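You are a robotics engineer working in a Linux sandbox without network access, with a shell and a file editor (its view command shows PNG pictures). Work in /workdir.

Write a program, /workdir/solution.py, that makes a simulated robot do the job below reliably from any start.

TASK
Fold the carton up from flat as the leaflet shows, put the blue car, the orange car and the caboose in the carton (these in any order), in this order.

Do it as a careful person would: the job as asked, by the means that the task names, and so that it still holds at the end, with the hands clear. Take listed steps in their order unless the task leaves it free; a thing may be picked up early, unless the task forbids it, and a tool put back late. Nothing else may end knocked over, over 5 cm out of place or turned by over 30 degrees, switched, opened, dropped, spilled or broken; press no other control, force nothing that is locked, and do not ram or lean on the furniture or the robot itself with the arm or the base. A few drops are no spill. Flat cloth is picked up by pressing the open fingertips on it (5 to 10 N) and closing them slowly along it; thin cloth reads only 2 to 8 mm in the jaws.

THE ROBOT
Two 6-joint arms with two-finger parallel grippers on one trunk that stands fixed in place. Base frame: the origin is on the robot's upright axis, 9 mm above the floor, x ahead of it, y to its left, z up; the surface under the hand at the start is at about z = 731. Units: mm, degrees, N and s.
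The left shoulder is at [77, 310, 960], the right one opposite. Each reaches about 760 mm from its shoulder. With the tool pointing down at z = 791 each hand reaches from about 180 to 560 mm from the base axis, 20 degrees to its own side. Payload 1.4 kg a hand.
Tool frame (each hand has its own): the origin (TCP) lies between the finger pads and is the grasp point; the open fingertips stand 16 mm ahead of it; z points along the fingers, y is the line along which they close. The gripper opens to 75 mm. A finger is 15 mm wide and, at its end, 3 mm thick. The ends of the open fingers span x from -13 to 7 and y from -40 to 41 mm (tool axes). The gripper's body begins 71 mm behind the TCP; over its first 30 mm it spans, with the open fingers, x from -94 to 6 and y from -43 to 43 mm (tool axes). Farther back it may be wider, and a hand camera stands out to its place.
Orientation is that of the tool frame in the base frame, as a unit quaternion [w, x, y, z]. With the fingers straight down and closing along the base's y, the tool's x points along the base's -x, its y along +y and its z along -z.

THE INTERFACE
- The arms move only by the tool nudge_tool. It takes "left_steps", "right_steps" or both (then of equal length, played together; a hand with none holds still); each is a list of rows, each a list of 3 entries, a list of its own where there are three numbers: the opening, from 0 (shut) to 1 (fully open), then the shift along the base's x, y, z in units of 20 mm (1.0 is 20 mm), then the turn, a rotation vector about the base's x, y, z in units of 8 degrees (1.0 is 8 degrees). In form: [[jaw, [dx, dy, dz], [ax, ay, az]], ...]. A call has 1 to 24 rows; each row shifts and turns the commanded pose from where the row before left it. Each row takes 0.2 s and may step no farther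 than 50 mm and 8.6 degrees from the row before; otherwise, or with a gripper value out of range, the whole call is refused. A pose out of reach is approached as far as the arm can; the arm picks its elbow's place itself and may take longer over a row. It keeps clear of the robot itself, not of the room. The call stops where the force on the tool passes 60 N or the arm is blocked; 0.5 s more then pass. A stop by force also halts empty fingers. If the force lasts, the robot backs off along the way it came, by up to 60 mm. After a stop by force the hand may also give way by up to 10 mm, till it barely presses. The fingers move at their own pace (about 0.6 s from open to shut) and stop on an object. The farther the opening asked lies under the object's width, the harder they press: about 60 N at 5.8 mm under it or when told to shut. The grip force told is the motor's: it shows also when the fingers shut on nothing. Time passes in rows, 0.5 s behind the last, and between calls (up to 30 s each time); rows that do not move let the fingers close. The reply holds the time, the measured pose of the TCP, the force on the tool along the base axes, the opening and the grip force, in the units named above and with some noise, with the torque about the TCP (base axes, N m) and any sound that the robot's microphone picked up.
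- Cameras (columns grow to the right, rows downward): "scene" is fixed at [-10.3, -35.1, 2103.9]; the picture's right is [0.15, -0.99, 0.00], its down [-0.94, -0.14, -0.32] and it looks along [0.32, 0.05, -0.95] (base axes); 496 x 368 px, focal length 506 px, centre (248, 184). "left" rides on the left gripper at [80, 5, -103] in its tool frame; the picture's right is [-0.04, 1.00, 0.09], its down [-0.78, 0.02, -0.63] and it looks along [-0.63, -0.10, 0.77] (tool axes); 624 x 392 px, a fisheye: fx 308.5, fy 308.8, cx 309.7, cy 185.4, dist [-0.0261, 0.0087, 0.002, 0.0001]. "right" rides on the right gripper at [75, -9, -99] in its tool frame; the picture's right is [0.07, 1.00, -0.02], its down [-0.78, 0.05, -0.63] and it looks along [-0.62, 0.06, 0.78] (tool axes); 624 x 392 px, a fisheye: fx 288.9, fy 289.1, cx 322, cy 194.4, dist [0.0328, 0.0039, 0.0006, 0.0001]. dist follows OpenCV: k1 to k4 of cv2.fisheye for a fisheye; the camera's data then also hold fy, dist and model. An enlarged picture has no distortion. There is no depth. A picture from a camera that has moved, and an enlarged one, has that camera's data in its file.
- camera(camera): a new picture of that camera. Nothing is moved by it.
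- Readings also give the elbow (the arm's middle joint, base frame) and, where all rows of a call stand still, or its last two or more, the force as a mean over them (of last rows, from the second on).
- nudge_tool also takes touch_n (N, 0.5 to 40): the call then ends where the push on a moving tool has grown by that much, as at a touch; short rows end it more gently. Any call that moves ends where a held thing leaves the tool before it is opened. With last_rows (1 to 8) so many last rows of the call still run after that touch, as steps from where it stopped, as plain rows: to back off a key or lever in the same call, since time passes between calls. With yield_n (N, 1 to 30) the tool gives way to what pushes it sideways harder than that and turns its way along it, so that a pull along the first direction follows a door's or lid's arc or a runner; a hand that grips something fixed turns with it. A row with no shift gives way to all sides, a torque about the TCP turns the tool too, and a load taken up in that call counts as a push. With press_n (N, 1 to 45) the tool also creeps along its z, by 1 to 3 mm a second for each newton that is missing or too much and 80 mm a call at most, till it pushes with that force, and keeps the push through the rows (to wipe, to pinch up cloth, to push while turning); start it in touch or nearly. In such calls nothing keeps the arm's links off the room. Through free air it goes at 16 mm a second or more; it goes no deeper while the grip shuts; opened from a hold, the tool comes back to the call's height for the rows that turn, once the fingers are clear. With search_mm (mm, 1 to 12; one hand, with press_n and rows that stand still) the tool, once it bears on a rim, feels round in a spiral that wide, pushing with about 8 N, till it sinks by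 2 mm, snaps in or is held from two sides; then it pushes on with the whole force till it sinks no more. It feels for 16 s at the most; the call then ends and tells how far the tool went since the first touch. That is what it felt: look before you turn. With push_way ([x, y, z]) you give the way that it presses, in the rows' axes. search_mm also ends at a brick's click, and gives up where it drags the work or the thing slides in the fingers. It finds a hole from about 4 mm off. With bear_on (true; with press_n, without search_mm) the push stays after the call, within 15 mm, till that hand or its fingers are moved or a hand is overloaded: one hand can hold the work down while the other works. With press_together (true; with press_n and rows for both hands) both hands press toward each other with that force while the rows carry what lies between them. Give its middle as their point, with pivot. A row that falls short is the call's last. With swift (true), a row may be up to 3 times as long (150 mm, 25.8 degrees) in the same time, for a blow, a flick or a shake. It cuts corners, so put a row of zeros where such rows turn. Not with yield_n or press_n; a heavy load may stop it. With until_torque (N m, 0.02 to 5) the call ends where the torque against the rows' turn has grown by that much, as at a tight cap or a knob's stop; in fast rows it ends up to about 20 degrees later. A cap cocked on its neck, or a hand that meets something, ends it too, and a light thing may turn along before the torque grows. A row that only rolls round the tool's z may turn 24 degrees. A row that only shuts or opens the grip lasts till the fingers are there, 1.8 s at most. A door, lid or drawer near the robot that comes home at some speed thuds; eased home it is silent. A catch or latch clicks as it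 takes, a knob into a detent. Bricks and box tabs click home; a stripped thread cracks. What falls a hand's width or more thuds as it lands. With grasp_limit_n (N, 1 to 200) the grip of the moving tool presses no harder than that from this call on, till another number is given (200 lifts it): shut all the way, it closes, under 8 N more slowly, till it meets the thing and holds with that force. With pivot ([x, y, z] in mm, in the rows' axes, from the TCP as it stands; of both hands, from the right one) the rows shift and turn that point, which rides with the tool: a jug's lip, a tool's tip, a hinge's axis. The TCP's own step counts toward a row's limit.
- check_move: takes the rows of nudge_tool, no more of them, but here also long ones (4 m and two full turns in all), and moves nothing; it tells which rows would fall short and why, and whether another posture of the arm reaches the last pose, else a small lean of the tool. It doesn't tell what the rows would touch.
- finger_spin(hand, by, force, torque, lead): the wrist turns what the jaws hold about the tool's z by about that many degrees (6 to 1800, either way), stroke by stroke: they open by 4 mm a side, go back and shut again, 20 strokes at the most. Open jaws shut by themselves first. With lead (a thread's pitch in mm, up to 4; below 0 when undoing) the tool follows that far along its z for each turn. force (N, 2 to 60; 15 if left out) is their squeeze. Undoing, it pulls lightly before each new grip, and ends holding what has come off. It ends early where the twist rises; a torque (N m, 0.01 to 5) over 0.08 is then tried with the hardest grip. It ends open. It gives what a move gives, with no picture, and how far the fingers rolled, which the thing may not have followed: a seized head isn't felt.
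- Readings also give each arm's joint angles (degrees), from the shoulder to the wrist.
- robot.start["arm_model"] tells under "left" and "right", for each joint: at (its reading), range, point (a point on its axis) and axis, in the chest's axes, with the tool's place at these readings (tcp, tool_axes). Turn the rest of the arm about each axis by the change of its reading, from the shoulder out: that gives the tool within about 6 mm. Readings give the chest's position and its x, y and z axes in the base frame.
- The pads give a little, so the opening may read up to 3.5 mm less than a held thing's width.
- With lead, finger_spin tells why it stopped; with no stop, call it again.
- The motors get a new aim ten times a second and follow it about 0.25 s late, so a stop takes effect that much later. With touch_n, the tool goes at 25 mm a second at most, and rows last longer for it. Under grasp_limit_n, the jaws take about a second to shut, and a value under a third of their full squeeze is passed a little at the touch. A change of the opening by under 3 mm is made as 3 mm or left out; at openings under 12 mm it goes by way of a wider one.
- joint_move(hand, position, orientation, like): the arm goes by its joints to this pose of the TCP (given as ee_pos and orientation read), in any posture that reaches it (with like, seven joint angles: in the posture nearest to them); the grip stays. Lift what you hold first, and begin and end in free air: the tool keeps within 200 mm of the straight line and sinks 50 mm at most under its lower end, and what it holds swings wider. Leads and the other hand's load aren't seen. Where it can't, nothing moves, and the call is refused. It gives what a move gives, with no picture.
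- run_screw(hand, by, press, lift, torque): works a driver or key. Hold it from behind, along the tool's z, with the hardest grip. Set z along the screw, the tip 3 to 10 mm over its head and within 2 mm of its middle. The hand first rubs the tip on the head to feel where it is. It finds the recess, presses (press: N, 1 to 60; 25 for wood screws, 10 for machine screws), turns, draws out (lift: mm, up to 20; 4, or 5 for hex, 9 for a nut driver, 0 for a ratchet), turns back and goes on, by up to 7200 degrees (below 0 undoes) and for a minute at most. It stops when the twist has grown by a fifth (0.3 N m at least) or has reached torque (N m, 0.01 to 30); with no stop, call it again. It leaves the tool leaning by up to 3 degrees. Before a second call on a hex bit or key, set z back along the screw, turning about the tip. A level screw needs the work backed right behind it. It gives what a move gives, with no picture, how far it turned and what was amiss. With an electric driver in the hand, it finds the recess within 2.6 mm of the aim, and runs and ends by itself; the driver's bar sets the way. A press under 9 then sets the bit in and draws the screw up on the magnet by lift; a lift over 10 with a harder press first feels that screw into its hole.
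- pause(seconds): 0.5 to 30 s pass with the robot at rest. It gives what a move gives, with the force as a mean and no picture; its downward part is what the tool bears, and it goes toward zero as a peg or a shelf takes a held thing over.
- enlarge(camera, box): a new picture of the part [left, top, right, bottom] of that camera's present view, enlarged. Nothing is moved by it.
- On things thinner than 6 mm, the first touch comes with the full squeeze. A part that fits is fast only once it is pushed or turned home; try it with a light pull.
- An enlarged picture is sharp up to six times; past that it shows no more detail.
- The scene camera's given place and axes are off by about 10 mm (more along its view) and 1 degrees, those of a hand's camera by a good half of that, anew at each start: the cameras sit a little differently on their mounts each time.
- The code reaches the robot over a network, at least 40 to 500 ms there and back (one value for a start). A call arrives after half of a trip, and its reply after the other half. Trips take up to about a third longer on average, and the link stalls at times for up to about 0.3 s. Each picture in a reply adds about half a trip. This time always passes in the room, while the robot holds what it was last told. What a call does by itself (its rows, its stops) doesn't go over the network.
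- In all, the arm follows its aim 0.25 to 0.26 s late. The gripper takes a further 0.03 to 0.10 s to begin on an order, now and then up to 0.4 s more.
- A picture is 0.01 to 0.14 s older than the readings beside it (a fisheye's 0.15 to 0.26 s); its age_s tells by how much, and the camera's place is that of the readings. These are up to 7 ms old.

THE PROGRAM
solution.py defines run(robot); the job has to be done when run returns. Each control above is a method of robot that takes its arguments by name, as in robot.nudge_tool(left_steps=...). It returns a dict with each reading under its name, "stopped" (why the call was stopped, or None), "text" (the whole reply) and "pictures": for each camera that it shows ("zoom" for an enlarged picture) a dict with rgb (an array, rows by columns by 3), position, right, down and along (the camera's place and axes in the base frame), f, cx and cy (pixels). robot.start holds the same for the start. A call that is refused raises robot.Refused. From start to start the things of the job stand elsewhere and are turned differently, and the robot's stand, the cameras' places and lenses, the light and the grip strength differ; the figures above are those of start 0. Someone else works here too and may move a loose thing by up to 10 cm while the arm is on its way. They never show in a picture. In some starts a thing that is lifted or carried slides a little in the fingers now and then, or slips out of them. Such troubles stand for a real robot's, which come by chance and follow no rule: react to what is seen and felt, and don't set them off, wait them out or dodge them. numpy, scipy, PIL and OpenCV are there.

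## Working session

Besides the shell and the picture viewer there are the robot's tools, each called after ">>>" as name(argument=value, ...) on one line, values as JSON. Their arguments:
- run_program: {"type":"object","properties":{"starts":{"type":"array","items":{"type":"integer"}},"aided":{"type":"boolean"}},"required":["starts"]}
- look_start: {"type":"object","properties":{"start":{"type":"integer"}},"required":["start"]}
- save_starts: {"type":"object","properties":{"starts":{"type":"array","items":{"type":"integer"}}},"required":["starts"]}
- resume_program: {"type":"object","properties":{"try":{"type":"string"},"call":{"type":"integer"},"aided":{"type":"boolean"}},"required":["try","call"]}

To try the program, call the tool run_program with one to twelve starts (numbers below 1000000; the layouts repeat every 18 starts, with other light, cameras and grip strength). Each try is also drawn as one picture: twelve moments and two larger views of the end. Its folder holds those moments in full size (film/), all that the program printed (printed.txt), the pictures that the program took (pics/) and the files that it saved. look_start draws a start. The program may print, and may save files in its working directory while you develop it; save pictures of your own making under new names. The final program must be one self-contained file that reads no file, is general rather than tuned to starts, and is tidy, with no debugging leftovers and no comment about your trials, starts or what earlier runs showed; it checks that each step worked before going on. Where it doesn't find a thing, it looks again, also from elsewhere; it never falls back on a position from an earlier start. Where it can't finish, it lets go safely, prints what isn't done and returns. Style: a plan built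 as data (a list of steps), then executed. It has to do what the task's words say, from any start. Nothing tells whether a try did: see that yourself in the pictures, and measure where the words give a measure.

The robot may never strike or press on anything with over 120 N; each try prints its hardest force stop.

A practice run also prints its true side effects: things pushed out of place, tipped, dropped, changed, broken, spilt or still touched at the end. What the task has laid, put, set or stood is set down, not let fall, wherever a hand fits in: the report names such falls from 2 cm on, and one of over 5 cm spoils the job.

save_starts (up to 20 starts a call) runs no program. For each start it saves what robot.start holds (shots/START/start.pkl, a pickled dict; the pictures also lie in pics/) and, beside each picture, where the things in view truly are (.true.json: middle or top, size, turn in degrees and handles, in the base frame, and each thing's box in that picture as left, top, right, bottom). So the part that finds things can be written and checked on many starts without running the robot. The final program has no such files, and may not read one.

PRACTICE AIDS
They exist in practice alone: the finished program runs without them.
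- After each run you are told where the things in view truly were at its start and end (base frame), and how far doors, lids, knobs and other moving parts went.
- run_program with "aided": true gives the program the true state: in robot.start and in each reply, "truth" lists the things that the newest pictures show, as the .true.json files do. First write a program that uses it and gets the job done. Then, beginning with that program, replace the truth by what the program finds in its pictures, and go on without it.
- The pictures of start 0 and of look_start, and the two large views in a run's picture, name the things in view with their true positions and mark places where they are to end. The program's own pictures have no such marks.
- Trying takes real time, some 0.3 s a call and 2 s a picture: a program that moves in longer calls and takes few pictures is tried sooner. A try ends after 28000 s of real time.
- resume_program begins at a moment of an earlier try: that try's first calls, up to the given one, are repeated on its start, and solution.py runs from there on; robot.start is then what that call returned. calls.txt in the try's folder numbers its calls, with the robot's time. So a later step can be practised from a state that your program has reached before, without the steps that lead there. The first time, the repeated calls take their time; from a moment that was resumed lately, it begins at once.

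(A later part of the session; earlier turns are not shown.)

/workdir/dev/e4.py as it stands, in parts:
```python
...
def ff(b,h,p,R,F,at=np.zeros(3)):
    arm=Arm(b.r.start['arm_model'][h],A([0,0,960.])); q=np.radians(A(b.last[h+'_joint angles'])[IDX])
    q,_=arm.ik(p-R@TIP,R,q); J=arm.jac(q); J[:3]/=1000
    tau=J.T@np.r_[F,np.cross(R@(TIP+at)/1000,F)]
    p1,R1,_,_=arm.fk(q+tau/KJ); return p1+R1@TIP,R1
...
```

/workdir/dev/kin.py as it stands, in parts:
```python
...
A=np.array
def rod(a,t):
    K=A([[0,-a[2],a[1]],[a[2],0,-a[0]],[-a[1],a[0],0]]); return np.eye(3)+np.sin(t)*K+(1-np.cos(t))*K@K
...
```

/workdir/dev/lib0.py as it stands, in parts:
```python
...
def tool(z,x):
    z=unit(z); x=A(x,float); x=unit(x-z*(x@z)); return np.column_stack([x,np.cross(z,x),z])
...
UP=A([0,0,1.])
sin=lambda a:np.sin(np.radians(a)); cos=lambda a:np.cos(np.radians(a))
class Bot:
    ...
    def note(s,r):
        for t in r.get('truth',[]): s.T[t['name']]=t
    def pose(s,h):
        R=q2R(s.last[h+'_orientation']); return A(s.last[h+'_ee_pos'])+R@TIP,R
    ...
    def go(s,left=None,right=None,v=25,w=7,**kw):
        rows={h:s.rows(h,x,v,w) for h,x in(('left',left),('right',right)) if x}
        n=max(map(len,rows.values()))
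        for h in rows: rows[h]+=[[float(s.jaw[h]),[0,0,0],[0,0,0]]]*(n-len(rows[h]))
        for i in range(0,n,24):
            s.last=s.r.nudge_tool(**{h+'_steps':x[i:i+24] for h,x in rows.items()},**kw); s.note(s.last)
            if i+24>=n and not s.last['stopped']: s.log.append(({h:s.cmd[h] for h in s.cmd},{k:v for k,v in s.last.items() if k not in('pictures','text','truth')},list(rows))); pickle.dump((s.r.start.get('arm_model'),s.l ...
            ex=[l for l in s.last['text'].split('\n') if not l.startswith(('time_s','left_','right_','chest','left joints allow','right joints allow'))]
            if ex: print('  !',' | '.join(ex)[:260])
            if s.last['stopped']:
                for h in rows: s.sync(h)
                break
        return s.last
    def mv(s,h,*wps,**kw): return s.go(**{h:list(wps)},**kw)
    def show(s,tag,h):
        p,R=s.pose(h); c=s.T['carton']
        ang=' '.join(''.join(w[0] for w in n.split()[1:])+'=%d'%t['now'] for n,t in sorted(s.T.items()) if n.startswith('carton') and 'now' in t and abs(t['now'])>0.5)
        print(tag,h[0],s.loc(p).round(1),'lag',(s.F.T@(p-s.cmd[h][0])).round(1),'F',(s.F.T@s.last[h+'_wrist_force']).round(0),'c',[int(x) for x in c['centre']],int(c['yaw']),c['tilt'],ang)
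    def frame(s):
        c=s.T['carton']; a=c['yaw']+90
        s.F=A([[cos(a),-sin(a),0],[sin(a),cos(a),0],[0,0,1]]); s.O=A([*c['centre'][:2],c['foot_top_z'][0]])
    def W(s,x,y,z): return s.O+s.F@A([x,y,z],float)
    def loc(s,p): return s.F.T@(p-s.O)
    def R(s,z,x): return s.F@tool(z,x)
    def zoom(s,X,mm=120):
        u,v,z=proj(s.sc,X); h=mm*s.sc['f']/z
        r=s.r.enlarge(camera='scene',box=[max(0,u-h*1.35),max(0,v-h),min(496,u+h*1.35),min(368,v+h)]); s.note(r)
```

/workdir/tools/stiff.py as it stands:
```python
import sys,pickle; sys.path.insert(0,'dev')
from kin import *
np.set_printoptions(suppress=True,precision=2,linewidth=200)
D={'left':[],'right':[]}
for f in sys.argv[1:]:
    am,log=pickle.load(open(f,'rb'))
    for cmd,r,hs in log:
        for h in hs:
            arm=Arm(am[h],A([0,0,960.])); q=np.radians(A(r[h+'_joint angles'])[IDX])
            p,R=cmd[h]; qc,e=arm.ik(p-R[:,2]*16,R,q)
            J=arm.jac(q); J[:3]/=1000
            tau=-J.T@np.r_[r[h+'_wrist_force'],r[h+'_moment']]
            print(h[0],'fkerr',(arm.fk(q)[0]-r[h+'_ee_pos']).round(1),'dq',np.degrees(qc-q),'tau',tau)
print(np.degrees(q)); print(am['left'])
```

```bash
cd /workdir && sed -n 1,6p dev/e4.py > dev/ff.py && cat > dev/e5.py <<'EOF'
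def run(robot):
    b=Bot(robot); b.frame(); W=b.W
    Rd=b.R([0,0,-1],[-1,0,0])
    b.go(left=[(W(0,0,60),Rd,1),(W(0,0,10),)],right=[(W(0,-250,200),)])
    b.mv('left',(W(0,0,-3),),v=3); b.show('press','left')
    for x in(-10,-20,-30,-40,-50,-60):
        b.mv('left',(W(x,0,-3),),v=3); b.show('drag','left')
        if b.loc(A(b.T['carton']['centre']))[0]<-24: break
    b.mv('left',(b.pose('left')[0],),(b.pose('left')[0]+50*UP,),v=6)
    if b.loc(A(b.T['carton']['centre']))[0]>-15: return
    b.frame()
    tilt=10
    Rl=b.R([sin(tilt),0,-cos(tilt)],[0,1,0])
    off=Rl[:,1]*37.5; at=A([0,-37.5,0])
    P=lambda x,z:W(x,20,z)+off
    b.mv('left',(P(-150,60),Rl,1),(P(-150,10),))
    Rr=b.R([0,sin(35),-cos(35)],[-1,0,0])
    b.go(right=[(W(-40,-92,60),Rr,0),(W(-40,-92,10),)])
    b.mv('right',(W(-40,-92,2),),ff(b,'right',W(-40,-92,1),Rr,-20*UP),v=3); b.show('hold','right')
    def sh(t): b.show(t+str(b.loc(b.pose('left')[0]-b.pose('left')[1][:,1]*37.5).round(1)[::2]),'left')
    b.mv('left',(P(-150,-8),),v=4); sh('land')
    b.mv('left',(P(-128,-7),),v=3); sh('x')
    for a in(10,20,30):
        b.mv('left',(P(-80-48*cos(a),-6+60*sin(a)),),v=3); sh('up')
    b.zoom(W(-60,20,30),120)
    if b.T['carton front wall']['now']<5: return
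    b.mv('left',(P(-110,28),Rl),v=2); sh('in')
    for a,z in ((60,35),(90,40),(110,40),(125,35),(140,28)):
        if a==110: 
            b.mv('right',(W(-40,-92,3),Rr),(W(-40,-92,10),),(W(-10,-92,10),),(W(-10,-92,2),),ff(b,'right',W(-10,-92,1),Rr,-20*UP),v=5); b.show('hold','right')
        b.mv('left',(P(-81.5-z*cos(a)/sin(a),z),),v=4); sh('a%d'%a)
        if a in(90,140): b.zoom(W(-60,20,30),120)
        b.mv('left',(P(-100,z),),(P(-135,12),),v=6); sh('rel')
        b.last=robot.pause(seconds=5); b.note(b.last); sh('5s')
    b.mv('left',(P(-135,100),))
    b.last=robot.pause(seconds=30); b.note(b.last); sh('30s')
    b.zoom(W(-60,20,30),120)
EOF
cat dev/kin.py dev/lib0.py dev/ff.py dev/e5.py > solution.py
```

```text
(no output)
```

>>> run_program(starts=[7], aided=true)

```text
start 7: the program ran to its end; ended at 17 s after 9 calls; force stops 0; side effects: none; picture: runs/013_start7/film.png
truly, at the start (base frame, mm): carton middle [374.0, 164.0, 757.0], turned -85.0 degrees; blue car middle [480.0, -115.0, 780.0], turned 42.0 degrees; carton inside top [378.0, 165.0, 759.0], turned -85.0 degrees; orange car middle [344.0, -164.0, 781.0], turned 82.0 degrees; caboose middle [494.0, 480.0, 781.0], turned -152.0 degrees; stock box kit board middle [372.0, 167.0, 751.0], turned -89.0 degrees; carton left outer wall middle [362.0, 305.0, 757.0], turned to 0.0 degrees (shut 90.0, open 0.0); carton front wall middle [262.0, 155.0, 757.0], turned to -0.0 degrees (shut 90.0, open 0.0); carton left front ear middle [252.0, 299.0, 757.0], turned to 0.0 degrees (shut 90.0, open 0.0); carton left wall top middle [360.0, 339.0, 757.0], turned to -0.0 degrees (shut 90.0, open 0.0); carton right front ear middle [275.0, 11.0, 757.0], turned to 0.0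 degrees (shut 90.0, open 0.0); carton left inner wall middle [357.0, 372.0, 757.0], turned to -0.0 degrees (shut 90.0, open 0.0); carton back wall middle [486.0, 173.0, 757.0], turned to -0.0 degrees (shut 90.0, open 0.0); carton right inner wall middle [391.0, -44.0, 757.0], turned to -0.0 degrees (shut 90.0, open 0.0); carton right wall top middle [388.0, -11.0, 757.0], turned to -0.0 degrees (shut 90.0, open 0.0); carton left back ear middle [473.0, 317.0, 757.0], turned to 0.0 degrees (shut 90.0, open 0.0)
truly, at the end (base frame, mm): carton middle [374.0, 164.0, 757.0], turned -85.0 degrees; blue car middle [480.0, -115.0, 780.0], turned 42.0 degrees; carton inside top [378.0, 164.0, 759.0], turned -85.0 degrees; orange car middle [344.0, -165.0, 781.0], turned 82.0 degrees; caboose middle [494.0, 480.0, 781.0], turned -152.0 degrees; stock box kit board middle [372.0, 167.0, 751.0], turned -89.0 degrees; carton front wall middle [262.0, 155.0, 757.0], turned to 0.0 degrees (shut 90.0, open 0.0); carton back wall middle [486.0, 173.0, 757.0], turned to 0.0 degrees (shut 90.0, open 0.0); carton left outer wall middle [362.0, 305.0, 757.0], turned to 0.0 degrees (shut 90.0, open 0.0); carton right outer wall middle [385.0, 23.0, 757.0], turned to 0.0 degrees (shut 90.0, open 0.0); carton left wall top middle [360.0, 339.0, 757.0], turned to -0.0 degrees (shut 90.0, open 0.0); carton left front ear middle [252.0, 299.0, 757.0], turned to 0.0 degrees (shut 90.0, open 0.0); carton right wall top middle [388.0, -11.0, 757.0], turned to -0.0 degrees (shut 90.0, open 0.0); carton right front ear middle [275.0, 11.0, 757.0], turned to 0.0 degrees (shut 90.0, open 0.0); carton left back ear middle [472.0, 317.0, 757.0], turned to -0.0 degrees (shut 90.0, open 0.0); carton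 right back ear middle [496.0, 29.0, 757.0], turned to 0.0 degrees (shut 90.0, open 0.0)
truly, parts that move: carton left outer wall turns from 90 (shut) to 0 (open) degrees: 0 at the start, 0 to 0 on the way, 0 at the end; carton front wall turns from 90 (shut) to 0 (open) degrees: -0 at the start, -0 to -0 on the way, 0 at the end; carton left front ear turns from 90 (shut) to 0 (open) degrees: 0 at the start, 0 to 0 on the way, 0 at the end; carton left wall top turns from 90 (shut) to 0 (open) degrees: -0 at the start, -0 to -0 on the way, -0 at the end; carton right front ear turns from 90 (shut) to 0 (open) degrees: 0 at the start, 0 to 0 on the way, 0 at the end; carton left inner wall turns from 90 (shut) to 0 (open) degrees: -0 at the start, -0 to -0 on the way, -0 at the end; carton back wall turns from 90 (shut) to 0 (open) degrees: -0 at the start, -0 to -0 on the way, 0 at the end; carton right inner wall turns from 90 (shut) to 0 (open) degrees: -0 at the start, -0 to -0 on the way, -0 at the end
press l [-0.6  0.1  1.5] lag [-0.6  0.1  4.5] F [ 0.  1. 11.] c [374, 164, 757] -85 0 
drag l [-1.9 -0.4  1.4] lag [ 8.1 -0.4  4.4] F [ 6. -0. 14.] c [374, 164, 757] -85 0 
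drag l [-3.9 -0.2  1.4] lag [16.1 -0.2  4.4] F [ 8.  1. 17.] c [374, 164, 757] -85 0 
drag l [-5.5 -0.4  1.3] lag [24.5 -0.4  4.3] F [ 9.  5. 15.] c [374, 164, 757] -85 0 
drag l [-7.4 -0.3  1. ] lag [32.6 -0.3  4. ] F [10.  5. 14.] c [374, 164, 757] -85 0 
drag l [-8.7 -0.6  1. ] lag [41.3 -0.6  4. ] F [12.  5. 16.] c [374, 164, 757] -85 0 
drag l [-10.3  -0.9   1.1] lag [49.7 -0.9  4.1] F [13.  7. 16.] c [374, 164, 757] -85 0
```

```bash
cd /workdir; cat > dev/e6.py <<'EOF'
def run(robot):
    b=Bot(robot); b.frame(); W=b.W
    tilt=15; h='right'
    Rl=b.R([sin(tilt),0,-cos(tilt)],[0,-1,0])
    off=-Rl[:,1]*37.5
    P=lambda x,z:W(x,-92,z)+off
    b.mv(h,(P(-150,60),Rl,1),(P(-150,10),))
    Rr=b.R([0,-sin(12),-cos(12)],[-1,0,0])
    b.go(left=[(W(-30,60,60),Rr,0),(W(-30,60,10),)])
    b.mv('left',(W(-30,60,-10),),v=3); b.show('hold','left')
    def sh(t): b.show(t+str(b.loc(b.pose(h)[0]+b.pose(h)[1][:,1]*37.5).round(1)[::2]),h)
    b.mv(h,(P(-150,-8),),v=4); sh('land')
    b.mv(h,(P(-125,-6),),v=3); sh('x')
    for a in(10,20,30):
        b.mv(h,(P(-80-42*cos(a),-6+60*sin(a)),),v=3); sh('up')
    b.zoom(W(-20,0,30),200)
    if b.T['carton front wall']['now']<5: return
    b.mv(h,(P(-110,28),Rl),v=2); sh('in')
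    for a,z in ((60,35),(90,40),(110,40),(125,35),(140,28)):
        b.mv(h,(P(-81.5-z*cos(a)/sin(a),z),),v=4); sh('a%d'%a)
        if a in(90,140): b.zoom(W(-20,0,30),200)
        b.mv(h,(P(-100,z),),(P(-135,12),),v=6); sh('rel')
        b.last=robot.pause(seconds=5); b.note(b.last); sh('5s')
    b.mv(h,(P(-135,100),))
    b.last=robot.pause(seconds=30); b.note(b.last); sh('30s')
    b.zoom(W(-20,0,30),200)
EOF
cat dev/kin.py dev/lib0.py dev/e6.py > solution.py
```

```text
(no output)
```

>>> run_program(starts=[13], aided=true)

```text
start 13: the program ran to its end; ended at 16 s after 9 calls; force stops 0; side effects: stock box is still touched; picture: runs/014_start13/film.png
truly, at the start (base frame, mm): carton middle [459.0, 112.0, 752.0], turned -98.0 degrees; blue car middle [526.0, -154.0, 775.0], turned 5.0 degrees; carton inside top [463.0, 112.0, 754.0], turned -98.0 degrees; orange car middle [497.0, -239.0, 776.0], turned 0.0 degrees; caboose middle [529.0, 404.0, 778.0], turned -22.0 degrees; carton left front ear middle [369.0, 271.0, 752.0], turned to 0.0 degrees (shut 90.0, open 0.0); carton front wall middle [348.0, 128.0, 752.0], turned to 0.0 degrees (shut 90.0, open 0.0); carton right front ear middle [330.0, -16.0, 752.0], turned to 0.0 degrees (shut 90.0, open 0.0); carton right inner wall middle [431.0, -94.0, 752.0], turned to 0.0 degrees (shut 90.0, open 0.0); carton right wall top middle [435.0, -61.0, 752.0], turned to 0.0 degrees (shut 90.0, open 0.0); carton left outer wall middle [479.0, 253.0, 752.0], turned to 0.0 degrees (shut 90.0, open 0.0); carton right outer wall middle [440.0, -28.0, 752.0], turned to 0.0 degrees (shut 90.0, open 0.0); stock box kit board middle [460.0, 118.0, 746.0], turned -81.0 degrees;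 carton left wall top middle [483.0, 286.0, 752.0], turned to 0.0 degrees (shut 90.0, open 0.0); carton left inner wall middle [488.0, 319.0, 752.0], turned to 0.0 degrees (shut 90.0, open 0.0); carton right back ear middle [549.0, -46.0, 752.0], turned to 0.0 degrees (shut 90.0, open 0.0)
truly, at the end (base frame, mm): carton middle [459.0, 112.0, 752.0], turned -98.0 degrees; blue car middle [526.0, -154.0, 775.0], turned 5.0 degrees; carton inside top [463.0, 112.0, 754.0], turned -98.0 degrees; orange car middle [497.0, -239.0, 776.0], turned 0.0 degrees; caboose middle [529.0, 404.0, 778.0], turned -22.0 degrees; stock box kit board middle [460.0, 118.0, 746.0], turned -81.0 degrees; carton left outer wall middle [479.0, 253.0, 752.0], turned to 0.0 degrees (shut 90.0, open 0.0); carton front wall middle [348.0, 128.0, 752.0], turned to 0.0 degrees (shut 90.0, open 0.0); carton left front ear middle [369.0, 271.0, 752.0], turned to 0.0 degrees (shut 90.0, open 0.0); carton left wall top middle [483.0, 286.0, 752.0], turned to -0.0 degrees (shut 90.0, open 0.0); carton right front ear middle [330.0, -16.0, 752.0], turned to 0.0 degrees (shut 90.0, open 0.0); carton left inner wall middle [488.0, 319.0, 752.0], turned to -0.0 degrees (shut 90.0, open 0.0); carton right outer wall middle [440.0, -28.0, 752.0], turned to 0.0 degrees (shut 90.0, open 0.0); carton right wall top middle [435.0, -61.0, 752.0], turned to -0.0 degrees (shut 90.0, open 0.0); carton back wall middle [570.0, 97.0, 752.0], turned to -0.0 degrees (shut 90.0, open 0.0); carton left back ear middle [589.0, 240.0, 752.0], turned to 0.0 degrees (shut 90.0, open 0.0)
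truly, parts that move: carton left front ear turns from 90 (shut) to 0 (open) degrees: 0 at the start, 0 to 0 on the way, 0 at the end; carton front wall turns from 90 (shut) to 0 (open) degrees: 0 at the start, 0 to 0 on the way, 0 at the end; carton right front ear turns from 90 (shut) to 0 (open) degrees: 0 at the start, 0 to 0 on the way, 0 at the end; carton right inner wall turns from 90 (shut) to 0 (open) degrees: 0 at the start, 0 to 0 on the way, 0 at the end; carton right wall top turns from 90 (shut) to 0 (open) degrees: 0 at the start, 0 to 0 on the way, -0 at the end; carton left outer wall turns from 90 (shut) to 0 (open) degrees: 0 at the start, 0 to 0 on the way, 0 at the end; carton right outer wall turns from 90 (shut) to 0 (open) degrees: 0 at the start, 0 to 0 on the way, 0 at the end; carton left wall top turns from 90 (shut) to 0 (open) degrees: 0 at the start, 0 to 0 on the way, -0 at the end
  ! right hand out of reach, approached as far as the arm can: row 10 (row 10: the arm would meet the other arm; short by 10.0 mm and 4.0 degrees)
hold l [-32.6  59.7   0.4] lag [-2.6 -0.3 10.4] F [ 0.  2. 19.] c [459, 112, 752] -98 0 
land[-151.2   74.6] r [-116.3 -126.7   82. ] lag [ -2.5 -34.7  80.3] F [ 1. -0.  4.] c [459, 112, 752] -98 0 
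x[-123.8   74.6] r [ -89.  -123.8   82.2] lag [ -0.2 -31.8  78.4] F [-5. -7.  0.] c [459, 112, 752] -98 0 
up[-119.6   83.3] r [ -84.8 -124.    91. ] lag [  0.3 -32.   76.8] F [-4. -5. -1.] c [459, 112, 752] -98 0 
up[-118.8   91.5] r [ -84.  -124.7   99. ] lag [ -0.8 -32.7  74.8] F [-1.  0. -3.] c [459, 112, 752] -98 0 
up[-115.2   99.3] r [ -80.4 -125.2  106.9] lag [ -0.2 -33.2  73.2] F [ 1.  2. -4.] c [459, 112, 752] -98 0
```

```bash
cd /workdir && python3 - <<'EOF'
s=open('dev/lib0.py').read()
s=s.replace("            if s.last['stopped']:\n","            if 'out of reach' in s.last['text']: raise RuntimeError('short')\n            if s.last['stopped']:\n")
open('dev/lib0.py','w').write(s)
s=open('dev/e6.py').read()
s=s.replace("    b.mv(h,(P(-150,60),Rl,1)","    b.mv('left',(W(-60,250,200),))\n    b.mv(h,(P(-150,60),Rl,1)").replace("-sin(12),-cos(12)","-sin(20),-cos(20)").replace("W(-30,60,","W(-30,70,")
open('dev/e6.py','w').write(s)
EOF
cat dev/kin.py dev/lib0.py dev/e6.py > solution.py
```

```text
(no output)
```

>>> run_program(starts=[13], aided=true)

```text
start 13: the program ran to its end; ended at 117 s after 31 calls; force stops 0; side effects: stock box is still touched; picture: runs/015_start13/film.png
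truly, at the start (base frame, mm): carton middle [459.0, 112.0, 752.0], turned -98.0 degrees; blue car middle [526.0, -154.0, 775.0], turned 5.0 degrees; carton inside top [463.0, 112.0, 754.0], turned -98.0 degrees; orange car middle [497.0, -239.0, 776.0], turned 0.0 degrees; caboose middle [529.0, 404.0, 778.0], turned -22.0 degrees; carton left front ear middle [369.0, 271.0, 752.0], turned to 0.0 degrees (shut 90.0, open 0.0); carton front wall middle [348.0, 128.0, 752.0], turned to 0.0 degrees (shut 90.0, open 0.0); carton right front ear middle [330.0, -16.0, 752.0], turned to 0.0 degrees (shut 90.0, open 0.0); carton right inner wall middle [431.0, -94.0, 752.0], turned to 0.0 degrees (shut 90.0, open 0.0); carton right wall top middle [435.0, -61.0, 752.0], turned to 0.0 degrees (shut 90.0, open 0.0); carton left outer wall middle [479.0, 253.0, 752.0], turned to 0.0 degrees (shut 90.0, open 0.0); carton right outer wall middle [440.0, -28.0, 752.0], turned to 0.0 degrees (shut 90.0, open 0.0); stock box kit board middle [460.0, 118.0, 746.0], turned -81.0 degrees; carton left wall top middle [483.0, 286.0, 752.0], turned to 0.0 degrees (shut 90.0, open 0.0); carton left inner wall middle [488.0, 319.0, 752.0], turned to 0.0 degrees (shut 90.0, open 0.0); carton right back ear middle [549.0, -46.0, 752.0], turned to 0.0 degrees (shut 90.0, open 0.0)
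truly, at the end (base frame, mm): carton middle [466.0, 107.0, 752.0], turned -94.0 degrees; blue car middle [526.0, -155.0, 775.0], turned 5.0 degrees; carton inside top [470.0, 106.0, 754.0], turned -94.0 degrees; orange car middle [497.0, -240.0, 776.0], turned 0.0 degrees; caboose middle [529.0, 403.0, 778.0], turned -22.0 degrees; carton left outer wall middle [476.0, 248.0, 753.0], turned to 0.8 degrees (shut 90.0, open 0.0); stock box kit board middle [460.0, 118.0, 746.0], turned -81.0 degrees; carton left wall top middle [478.0, 282.0, 753.0], turned to -0.0 degrees (shut 90.0, open 0.0); carton left front ear middle [366.0, 259.0, 757.0], turned to 1.2 degrees (shut 90.0, open 0.0); carton front wall middle [355.0, 114.0, 757.0], turned to 7.8 degrees (shut 90.0, open 0.0); carton left inner wall middle [481.0, 315.0, 754.0], turned to -0.0 degrees (shut 90.0, open 0.0); carton right front ear middle [346.0, -30.0, 756.0], turned to -0.0 degrees (shut 90.0, open 0.0); carton left back ear middle [587.0, 243.0, 753.0], turned to 1.2 degrees (shut 90.0, open 0.0); carton back wall middle [578.0, 99.0, 752.0], turned to -0.0 degrees (shut 90.0, open 0.0); carton right outer wall middle [456.0, -34.0, 752.0], turned to -0.0 degrees (shut 90.0, open 0.0); carton right wall top middle [454.0, -68.0, 752.0], turned to 0.0 degrees (shut 90.0, open 0.0)
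truly, parts that move: carton left front ear turns from 90 (shut) to 0 (open) degrees: 0 at the start, 0 to 1.4 on the way, 1.2 at the end; carton front wall turns from 90 (shut) to 0 (open) degrees: 0 at the start, 0 to 24.3 on the way, 7.8 at the end; carton right front ear turns from 90 (shut) to 0 (open) degrees: 0 at the start, 0 to 0 on the way, -0 at the end; carton right inner wall turns from 90 (shut) to 0 (open) degrees: 0 at the start, 0 to 0 on the way, 0 at the end; carton right wall top turns from 90 (shut) to 0 (open) degrees: 0 at the start, 0 to 0 on the way, 0 at the end; carton left outer wall turns from 90 (shut) to 0 (open) degrees: 0 at the start, 0 to 2.6 on the way, 0.8 at the end; carton right outer wall turns from 90 (shut) to 0 (open) degrees: 0 at the start, -0.2 to 0 on the way, -0 at the end; carton left wall top turns from 90 (shut) to 0 (open) degrees: 0 at the start, 0 to 0 on the way, -0 at the end
, 752] -98 0 
up[-134.1    0.1] r [-97.4 -91.1   8.2] lag [-12.3   0.9  -5.9] F [-6. -2. -4.] c [460, 112, 752] -98 0 fw=3
up[-130.9    6.2] r [-94.2 -93.1  14.2] lag [-11.   -1.1 -10.1] F [-3.  1. -7.] c [461, 111, 752] -97 0 fw=9
up[-128.3   15.8] r [-91.7 -94.4  23.7] lag [-11.5  -2.4 -10.1] F [-3.  1. -8.] c [462, 111, 754] -96 1 fw=14 lbe=1 low=1
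in[-124.2   23. ] r [-87.5 -96.5  30.6] lag [-13.8  -4.5  -7.1] F [-6. -5. -6.] c [464, 110, 756] -96 2 fw=19 lbe=1 lfe=0 low=1
a60[-117.5   30.2] r [ -80.8 -100.6   37.7] lag [-15.3  -8.6  -7. ] F [-8. -6. -6.] c [466, 108, 758] -94 3 fw=24 lbe=2 lfe=1 low=2
rel[-138.1    9.3] r [-101.7  -94.7   18.5] lag [-3.  -2.7 -3.2] F [ 4.  8. -2.] c [467, 107, 752] -94 0 fw=7 lbe=1 lfe=1 low=0
5s[-138.     9.2] r [-101.7  -94.2   18.5] lag [-2.9 -2.2 -3.2] F [ 4.  7. -3.] c [467, 107, 752] -94 0 fw=7 lbe=1 lfe=1 low=0
a90[-81.1  40.1] r [-45.  -91.2  50.2] lag [0.3 0.8 0.5] F [ -5. -10.   0.] c [467, 107, 752] -94 0 fw=7 lbe=1 lfe=1 low=0
rel[-134.5   10. ] r [-98.2 -94.7  19.3] lag [ 0.6 -2.7 -2.4] F [ 4.  8. -3.] c [467, 107, 752] -94 0 fw=7 lbe=1 lfe=1 low=0
5s[-134.7    9.1] r [-98.4 -94.9  18.4] lag [ 0.4 -2.9 -3.3] F [ 4.  8. -3.] c [467, 107, 752] -94 0 fw=7 lbe=1 lfe=1 low=0
a110[-66.   42.7] r [-29.9 -90.1  52.8] lag [0.9 1.9 3.1] F [-6. -9.  0.] c [466, 107, 752] -94 0 fw=7 lbe=1 lfe=1 low=0
rel[-137.5   12. ] r [-101.2  -95.6   21.3] lag [-2.4 -3.6 -0.4] F [ 4.  9. -2.] c [466, 107, 752] -94 0 fw=7 lbe=1 lfe=1 low=0
5s[-137.6   11.7] r [-101.3  -95.1   21. ] lag [-2.5 -3.1 -0.7] F [ 4.  8. -2.] c [466, 107, 752] -94 0 fw=7 lbe=1 lfe=1 low=0
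a125[-55.6  37.2] r [-19.5 -90.3  47.4] lag [1.3 1.7 2.7] F [-7. -9.  0.] c [466, 107, 752] -94 0 fw=7 lbe=1 lfe=1 low=0
rel[-136.8   11.2] r [-100.5  -95.7   20.4] lag [-1.7 -3.7 -1.3] F [ 4.  8. -3.] c [466, 107, 752] -94 0 fw=7 lbe=1 lfe=1 low=0
5s[-137.1   11.1] r [-100.7  -95.3   20.4] lag [-1.9 -3.3 -1.3] F [ 3.  4. -3.] c [466, 107, 752] -94 0 fw=7 lbe=1 lfe=1 low=0
a140[-47.4  30.6] r [-11.3 -90.7  40.8] lag [0.6 1.3 3.1] F [ -6. -10.   0.] c [466, 107, 752] -94 0 fw=7 lbe=1 lfe=1 low=0
rel[-137.4   10.3] r [-101.   -95.3   19.5] lag [-2.3 -3.3 -2.2] F [ 4.  7. -2.] c [466, 107, 752] -94 0 fw=7 lbe=1 lfe=1 low=0
5s[-137.4   10.2] r [-101.1  -94.7   19.5] lag [-2.3 -2.7 -2.2] F [ 3.  7. -2.] c [466, 107, 752] -94 0 fw=7 lbe=1 lfe=1 low=0
30s[-136.4   96.8] r [-100.1  -92.4  106.3] lag [-1.3 -0.4 -3.4] F [-0. -0. -3.] c [466, 107, 752] -94 0 fw=7 lbe=1 lfe=1 low=0
```

```bash
cd /workdir; cat > dev/e6.py <<'EOF'
def run(robot):
    b=Bot(robot); b.frame(); W=b.W
    tilt=28; h='right'
    Rl=b.F@rod(A([0,1.,0]),-np.radians(tilt))@tool([0,sin(15),-cos(15)],[0,-1,0])
    off=-Rl[:,1]*15
    P=lambda x,z:W(x,-92,z)+off
    b.mv('left',(W(-60,250,200),))
    b.mv(h,(P(-150,60),Rl,0.4),(P(-150,10),))
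    Rr=b.R([-0.2,-sin(20),-cos(20)],[-1,0,0])
    b.go(left=[(W(-20,5,60),Rr,0),(W(-20,5,10),)])
    b.mv('left',(W(-20,5,2),),(W(-20,5,2)+Rr[:,2]*25,),v=3); b.show('hold','left')
    def sh(t): b.show(t+str(b.loc(b.pose(h)[0]+b.pose(h)[1][:,1]*15).round(1)[::2]),h)
    b.mv(h,(P(-150,-7),),v=4)
    b.mv(h,(P(-120,-4),),v=3); sh('x')
    b.mv(h,(P(-110,20),),(P(-95,35),),v=3); sh('in')
    if b.T['carton front wall']['now']<5: return
    for x,z in ((-75,40),(-50,42),(-30,38),(-10,32)):
        b.mv(h,(P(x,z),),v=4); sh('x%d'%x)
        b.zoom(W(-20,0,30),200)
        b.mv(h,(P(-100,z-5),),(P(-125,12),),v=6)
        b.last=robot.pause(seconds=3); b.note(b.last); sh('3s')
    b.last=robot.pause(seconds=30); b.note(b.last); b.show('30s','left')
    b.zoom(W(-20,0,30),200)
EOF
cat dev/kin.py dev/lib0.py dev/e6.py > solution.py
```

```text
(no output)
```

>>> run_program(starts=[13], aided=true)

```text
start 13: the program ran to its end; ended at 102 s after 27 calls; force stops 0; side effects: stock box is still touched; picture: runs/016_start13/film.png
truly, at the start (base frame, mm): carton middle [459.0, 112.0, 752.0], turned -98.0 degrees; blue car middle [526.0, -154.0, 775.0], turned 5.0 degrees; carton inside top [463.0, 112.0, 754.0], turned -98.0 degrees; orange car middle [497.0, -239.0, 776.0], turned 0.0 degrees; caboose middle [529.0, 404.0, 778.0], turned -22.0 degrees; carton left front ear middle [369.0, 271.0, 752.0], turned to 0.0 degrees (shut 90.0, open 0.0); carton front wall middle [348.0, 128.0, 752.0], turned to 0.0 degrees (shut 90.0, open 0.0); carton right front ear middle [330.0, -16.0, 752.0], turned to 0.0 degrees (shut 90.0, open 0.0); carton right inner wall middle [431.0, -94.0, 752.0], turned to 0.0 degrees (shut 90.0, open 0.0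); carton right wall top middle [435.0, -61.0, 752.0], turned to 0.0 degrees (shut 90.0, open 0.0); carton left outer wall middle [479.0, 253.0, 752.0], turned to 0.0 degrees (shut 90.0, open 0.0); carton right outer wall middle [440.0, -28.0, 752.0], turned to 0.0 degrees (shut 90.0, open 0.0); stock box kit board middle [460.0, 118.0, 746.0], turned -81.0 degrees; carton left wall top middle [483.0, 286.0, 752.0], turned to 0.0 degrees (shut 90.0, open 0.0); carton left inner wall middle [488.0, 319.0, 752.0], turned to 0.0 degrees (shut 90.0, open 0.0); carton right back ear middle [549.0, -46.0, 752.0], turned to 0.0 degrees (shut 90.0, open 0.0)
truly, at the end (base frame, mm): carton middle [486.0, 109.0, 752.0], turned -85.0 degrees; blue car middle [529.0, -157.0, 775.0], turned 5.0 degrees; carton inside top [490.0, 110.0, 754.0], turned -85.0 degrees; orange car middle [500.0, -242.0, 776.0], turned 0.0 degrees; caboose middle [529.0, 401.0, 778.0], turned -22.0 degrees; stock box kit board middle [462.0, 115.0, 746.0], turned -81.0 degrees; carton front wall middle [375.0, 100.0, 759.0], turned to 12.0 degrees (shut 90.0, open 0.0); carton right front ear middle [389.0, -44.0, 759.0], turned to -0.0 degrees (shut 90.0, open 0.0); carton left outer wall middle [474.0, 250.0, 753.0], turned to 0.1 degrees (shut 90.0, open 0.0); carton back wall middle [598.0, 119.0, 753.0], turned to 0.0 degrees (shut 90.0, open 0.0); carton left front ear middle [364.0, 244.0, 759.0], turned to 0.2 degrees (shut 90.0, open 0.0); carton right outer wall middle [498.0, -32.0, 753.0], turned to 0.2 degrees (shut 90.0, open 0.0); carton left wall top middle [471.0, 284.0, 753.0], turned to 0.1 degrees (shut 90.0, open 0.0); carton left back ear middle [584.0, 263.0, 753.0], turned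 to 0.2 degrees (shut 90.0, open 0.0); carton right wall top middle [501.0, -65.0, 753.0], turned to -0.0 degrees (shut 90.0, open 0.0); carton left inner wall middle [469.0, 317.0, 753.0], turned to 0.0 degrees (shut 90.0, open 0.0)
truly, parts that move: carton left front ear turns from 90 (shut) to 0 (open) degrees: 0 at the start, 0 to 0.2 on the way, 0.2 at the end; carton front wall turns from 90 (shut) to 0 (open) degrees: 0 at the start, 0 to 30.7 on the way, 12 at the end; carton right front ear turns from 90 (shut) to 0 (open) degrees: 0 at the start, -0.1 to 0 on the way, -0 at the end; carton right inner wall turns from 90 (shut) to 0 (open) degrees: 0 at the start, 0 to 0 on the way, 0 at the end; carton right wall top turns from 90 (shut) to 0 (open) degrees: 0 at the start, 0 to 0 on the way, -0 at the end; carton left outer wall turns from 90 (shut) to 0 (open) degrees: 0 at the start, 0 to 0.2 on the way, 0.1 at the end; carton right outer wall turns from 90 (shut) to 0 (open) degrees: 0 at the start, 0 to 0.2 on the way, 0.2 at the end; carton left wall top turns from 90 (shut) to 0 (open) degrees: 0 at the start, 0 to 0.1 on the way, 0.1 at the end
hold l [-24.9   3.7  -1.8] lag [-0.   7.1 19.2] F [10. 10. 28.] c [459, 112, 752] -98 0 
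x[-133.1   -7. ] r [-119.5  -94.4   -0.7] lag [-12.7  -2.4  -3.7] F [-9. -4.  4.] c [459, 112, 752] -98 0 
in[-126.2   20.6] r [-112.2  -94.2   25.8] lag [-30.4  -2.2 -16.2] F [-11.   2.  -7.] c [459, 112, 752] -98 0 fw=25
x-75[-122.2   24.4] r [-107.8  -94.9   28.6] lag [-46.   -2.9 -18.4] F [-22.  -6.   5.] c [459, 112, 752] -98 0 fw=30
3s[-131.7   10.6] r [-118.2  -94.5   17.2] lag [-6.5 -2.5 -1.9] F [-1. -1.  4.] c [459, 112, 752] -98 0 fw=17
x-50[-117.8   24. ] r [-103.1  -97.2   26.9] lag [-66.4  -5.2 -22.2] F [-27.  -7.   7.] c [461, 111, 752] -97 0 fw=30
3s[-129.8   10.3] r [-116.4  -96.2   17.1] lag [-4.7 -4.2 -2. ] F [-0. -3.  2.] c [461, 111, 752] -97 0 fw=17
x-30[-105.2   14.5] r [ -90.5 -105.6   17.1] lag [-73.7 -13.6 -28. ] F [-29.  -8.   6.] c [471, 110, 752] -93 0 fw=21
3s[-124.3   11.3] r [-111.   -91.6   18.3] lag [ 0.8  0.4 -0.8] F [ 1. -1.  3.] c [471, 110, 752] -93 0 fw=13
x-10[-84.3   8.4] r [ -69.5 -105.7   10.9] lag [-72.8 -13.7 -28.1] F [-25. -10.   4.] c [487, 110, 752] -85 0 fw=7
3s[-126.3   13.1] r [-113.   -90.9   20.1] lag [-1.3  1.1  1. ] F [ 1. -1.  3.] c [487, 110, 752] -85 0 fw=12
30s l [-10.1  -3.   -4. ] lag [14.8  0.3 17. ] F [ 8.  9. 27.] c [486, 109, 752] -85 0 fw=12
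```

```bash
cd /workdir; sed -i "s/'fkerr',(arm.fk(q)\[0\]-r\[h+'_ee_pos'\]).round(1),//; s/^print(np.degrees(q)).*//; s/precision=2/precision=1/" tools/stiff.py; python3 tools/stiff.py runs/013_start7/log.pkl runs/016_start13/log.pkl
```

```text
l dq [-0.2  0.1  0.4 -1.4 -0.3 -0. ] tau [ 0.6  0.7  0.3 -0.2 -0.3  0.1]
r dq [ 0.   0.1  0.3 -0.1 -0.3 -0.6] tau [-0.4 -0.9 -2.3 -2.   0.   0.1]
l dq [-0.   0.5  0.3 -1.   0.  -0. ] tau [ 0.2  3.4  1.6 -0.5  0.2  0.1]
l dq [ 0.1  0.5  0.7  0.1 -0.6  0.3] tau [ 1.   5.5  4.5  0.9 -0.2 -0. ]
l dq [ 0.3  0.7  0.7  1.5 -1.5  0.5] tau [ 1.5  6.4  5.3  1.  -0.5  0.1]
l dq [ 0.4  0.7  1.   2.7 -2.5  0.7] tau [ 2.8  5.9  5.   1.2 -0.8  0.2]
l dq [ 0.5  0.8  0.9  4.2 -3.7  0.3] tau [ 3.3  5.8  5.3  1.7 -0.9  0. ]
l dq [ 0.7  1.   0.8  5.9 -4.7  0.1] tau [ 3.6  6.7  6.4  2.  -1.2 -0. ]
l dq [ 0.8  1.   0.8  7.4 -6.1 -0.4] tau [ 4.4  7.1  6.9  2.4 -1.5 -0.1]
l dq [-0.  -0.2  0.   0.2 -0.6 -0.3] tau [ 0.1 -1.  -0.6  0.1 -0.2 -0. ]
l dq [ 0.1  0.   0.4  0.6 -0.3 -0.8] tau [ 0.2 -1.  -2.2 -1.8 -0.  -0.1]
r dq [-0.2 -0.1  0.8 -1.4  0.4 -1. ] tau [ 0.3  1.4  0.9  0.2 -0.3  0. ]
l dq [-0.   0.8 -0.6 -1.1 -0.9  0.3] tau [ 0.1  0.4 -0.3 -0.6 -0.1  0. ]
l dq [ 0.9  2.1  0.4 -3.  -0.1  0.8] tau [ 5.1 13.   7.2 -0.2  0.1  0.1]
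r dq [-0.   0.3 -0.1 -0.5  0.4 -0.6] tau [-0.1  1.4  0.7  0.1 -0.2  0.1]
r dq [-0.4  0.6 -0.7 -1.4  2.4 -1.9] tau [-2.4  0.6 -1.5 -1.1  0.6 -0.4]
r dq [-0.7 -0.1 -0.9 -2.6  6.3 -3.7] tau [-4.4 -2.9 -2.4 -0.8  2.  -0.7]
r dq [-0.9  0.3 -0.8 -5.3  9.6 -5.1] tau [-6.5 -0.3 -4.3 -3.2  2.4 -1.1]
r dq [ 0.2  0.6 -0.2 -1.4  2.3  0.1] tau [-0.5  1.2  0.7  0.1  0.   0.1]
r dq [-1.3  0.7 -1.  -8.5 13.2 -6.7] tau [-8.  -0.2 -5.3 -4.1  3.1 -1.3]
r dq [ 0.1  0.6 -0.8 -0.6  1.3  0.3] tau [-0.2  1.   0.3 -0.2 -0.1  0.1]
r dq [ -1.4   0.   -0.9 -11.3  13.2  -5.8] tau [-8.  -1.  -6.6 -4.8  3.1 -1.2]
r dq [ 0.3 -0.1  0.3 -0.4  0.7  0.7] tau [-0.   1.6  0.9  0.1 -0.2  0.2]
r dq [ -1.2  -0.1  -0.6 -11.9  12.7  -5.2] tau [-6.1 -2.2 -7.3 -5.2  2.4 -1. ]
r dq [-0.   0.1  0.4 -0.9  0.6  0.5] tau [ 0.1  1.2  0.7  0.1 -0.2  0.2]
```

```bash
cd /workdir; sed -i 's/^KJ=.*/KJ=A([350,350,350,17,14,11.5])/' dev/ff.py; python3 - <<'EOF'
s=open('dev/e6.py').read()
i=s.index("    b.mv(h,(P(-120,-4)")
s=s[:i]+'''    def at(a,d,ft,fr):
        x=-81.5-61*cos(a)-1.5*sin(a)+d*sin(tilt); z=1.5+61*sin(a)-1.5*cos(a)-d*cos(tilt)
        if a>90-tilt:
            r=61-d; x=-81.5-r*cos(a)-1.5*sin(a); z=1.5+r*sin(a)-1.5*cos(a)
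        return ff(b,h,P(x,z),Rl,b.F@A([ft*sin(a)+fr*cos(a),0,ft*cos(a)-fr*sin(a)]),A([0,15,0]))
    b.mv(h,at(0,7,1,3),v=3); sh('x')
    for a in(15,30,45):
        b.mv(h,at(a-7,8,4,3),at(a,8,5,3),v=3); sh('a%d'%a)
    if b.T['carton front wall']['now']<25: return
    a0=45
    for a in (60,90,110,130,150):
        b.mv(h,*[at(x,12,7,0) for x in np.linspace(a0,a,8)],v=6); sh('a%d'%a)
        b.zoom(W(-20,0,30),200)
        a0=a*0.4
        b.mv(h,*[at(x,14,0,0) for x in np.linspace(a,a0,8)],v=8)
        b.last=robot.pause(seconds=3); b.note(b.last); sh('3s')
    b.last=robot.pause(seconds=30); b.note(b.last); b.show('30s','left')
    b.zoom(W(-20,0,30),200)
'''
open('dev/e6.py','w').write(s)
EOF
cat dev/kin.py dev/lib0.py dev/ff.py dev/e6.py > solution.py
```

```text
(no output)
```

>>> run_program(starts=[13], aided=true)

```text
start 13: the program ran to its end; ended at 109 s after 31 calls; force stops 0; side effects: stock box is still touched; picture: runs/017_start13/film.png
truly, at the start (base frame, mm): carton middle [459.0, 112.0, 752.0], turned -98.0 degrees; blue car middle [526.0, -154.0, 775.0], turned 5.0 degrees; carton inside top [463.0, 112.0, 754.0], turned -98.0 degrees; orange car middle [497.0, -239.0, 776.0], turned 0.0 degrees; caboose middle [529.0, 404.0, 778.0], turned -22.0 degrees; carton left front ear middle [369.0, 271.0, 752.0], turned to 0.0 degrees (shut 90.0, open 0.0); carton front wall middle [348.0, 128.0, 752.0], turned to 0.0 degrees (shut 90.0, open 0.0); carton right front ear middle [330.0, -16.0, 752.0], turned to 0.0 degrees (shut 90.0, open 0.0); carton right inner wall middle [431.0, -94.0, 752.0], turned to 0.0 degrees (shut 90.0, open 0.0); carton right wall top middle [435.0, -61.0, 752.0], turned to 0.0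 degrees (shut 90.0, open 0.0); carton left outer wall middle [479.0, 253.0, 752.0], turned to 0.0 degrees (shut 90.0, open 0.0); carton right outer wall middle [440.0, -28.0, 752.0], turned to 0.0 degrees (shut 90.0, open 0.0); stock box kit board middle [460.0, 118.0, 746.0], turned -81.0 degrees; carton left wall top middle [483.0, 286.0, 752.0], turned to 0.0 degrees (shut 90.0, open 0.0); carton left inner wall middle [488.0, 319.0, 752.0], turned to 0.0 degrees (shut 90.0, open 0.0); carton right back ear middle [549.0, -46.0, 752.0], turned to 0.0 degrees (shut 90.0, open 0.0)
truly, at the end (base frame, mm): carton middle [457.0, 110.0, 752.0], turned -98.0 degrees; blue car middle [525.0, -156.0, 775.0], turned 5.0 degrees; carton inside top [461.0, 109.0, 754.0], turned -98.0 degrees; orange car middle [496.0, -241.0, 776.0], turned 0.0 degrees; caboose middle [528.0, 402.0, 778.0], turned -22.0 degrees; stock box kit board middle [459.0, 117.0, 746.0], turned -81.0 degrees; carton right front ear middle [347.0, -21.0, 780.0], turned to -4.8 degrees (shut 90.0, open 0.0); carton front wall middle [369.0, 121.0, 782.0], turned to 76.3 degrees (shut 90.0, open 0.0); carton left outer wall middle [476.0, 250.0, 752.0], turned to 0.0 degrees (shut 90.0, open 0.0); carton right outer wall middle [438.0, -31.0, 752.0], turned to 0.0 degrees (shut 90.0, open 0.0); carton back wall middle [568.0, 95.0, 752.0], turned to 0.0 degrees (shut 90.0, open 0.0); carton right wall top middle [434.0, -64.0, 752.0], turned to -0.0 degrees (shut 90.0, open 0.0); carton left front ear middle [386.0, 265.0, 780.0], turned to -4.8 degrees (shut 90.0, open 0.0); carton left wall top middle [480.0, 283.0, 752.0], turned to -0.0 degrees (shut 90.0, open 0.0); carton right inner wall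 middle [429.0, -97.0, 752.0], turned to -0.0 degrees (shut 90.0, open 0.0); carton left back ear middle [586.0, 238.0, 752.0], turned to 0.0 degrees (shut 90.0, open 0.0)
truly, parts that move: carton left front ear turns from 90 (shut) to 0 (open) degrees: 0 at the start, -14.2 to 0 on the way, -4.8 at the end; carton front wall turns from 90 (shut) to 0 (open) degrees: 0 at the start, 0 to 142.4 on the way, 76.3 at the end; carton right front ear turns from 90 (shut) to 0 (open) degrees: 0 at the start, -14.2 to 0 on the way, -4.8 at the end; carton right inner wall turns from 90 (shut) to 0 (open) degrees: 0 at the start, 0 to 0 on the way, -0 at the end; carton right wall top turns from 90 (shut) to 0 (open) degrees: 0 at the start, 0 to 0 on the way, -0 at the end; carton left outer wall turns from 90 (shut) to 0 (open) degrees: 0 at the start, 0 to 0 on the way, 0 at the end; carton right outer wall turns from 90 (shut) to 0 (open) degrees: 0 at the start, 0 to 0 on the way, 0 at the end; carton left wall top turns from 90 (shut) to 0 (open) degrees: 0 at the start, 0 to 0 on the way, -0 at the end
hold l [-24.9   3.7  -1.8] lag [-0.   7.1 19.2] F [10. 10. 28.] c [459, 112, 752] -98 0 
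x[-136.    -3.2] r [-123.   -93.2    4.1] lag [-5.5 -2.1 -2.1] F [-4. -6.  3.] c [459, 112, 752] -98 0 
a15[-134.4    7.8] r [-121.2  -92.7   15. ] lag [-12.1  -4.  -11.8] F [-4. -0. -9.] c [459, 112, 752] -98 0 fw=8
a30[-131.3   18.8] r [-118.   -92.8   25.9] lag [-15.6  -3.  -15.7] F [-5.  1. -9.] c [459, 112, 752] -98 0 fw=19
a45[-124.2   32.4] r [-110.9  -93.5   39.3] lag [-17.7  -2.6 -14.2] F [-8.  1. -6.] c [459, 112, 752] -98 0 fw=33
a60[-114.8   40.9] r [-101.4  -93.6   47.7] lag [-26.   -4.4 -16.2] F [-13.  -3.   2.] c [459, 112, 752] -98 0 fw=46
3s[-132.3   12.7] r [-119.   -93.    19.7] lag [-1. -1.  0.] F [-2. -7.  3.] c [459, 112, 752] -98 0 fw=20
a90[-77.8  52.4] r [-64.7 -94.3  59.8] lag [-12.7  -2.7  -8.5] F [-9. -8. -1.] c [459, 112, 752] -98 0 fw=89
3s[-126.9   24.2] r [-113.6  -91.5   31.2] lag [-1.7  0.5  0.4] F [0. 0. 3.] c [459, 111, 752] -98 0 fw=44
a110[-64.1  48.6] r [-50.9 -90.6  55.8] lag [-12.    2.7  -6.1] F [-9. -5.  0.] c [459, 111, 752] -98 0 fw=105
3s[-120.9   32.3] r [-107.7  -91.5   39.3] lag [-1.1  0.5  1.8] F [ 1. -0.  4.] c [458, 111, 752] -98 0 fw=53
a130[-46.3  42.2] r [-33.3 -92.2  49.6] lag [-3.7  2.8  0.8] F [-6. -5.  6.] c [458, 111, 752] -98 0 fw=127
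3s[-115.7   34.1] r [-102.4  -92.9   41.1] lag [-1.9 -0.9 -2.3] F [ 1.  4. -1.] c [458, 111, 752] -98 0 fw=66
a150[-35.2  33.2] r [-22.1 -91.7  40.6] lag [3.2 5.  9.7] F [-9. -4. 12.] c [458, 111, 752] -98 0 fw=141 lfe=-12 rfe=-12
3s[-107.7   38. ] r [-94.4 -92.4  44.9] lag [-0.9 -0.4 -3.3] F [ 2.  7. -2.] c [458, 110, 752] -98 0 fw=76 lfe=-4 rfe=-4
30s l [-27.    0.   -1.4] lag [-2.1  3.4 19.6] F [ 5.  9. 27.] c [457, 110, 752] -98 0 fw=76 lfe=-4 rfe=-4
```

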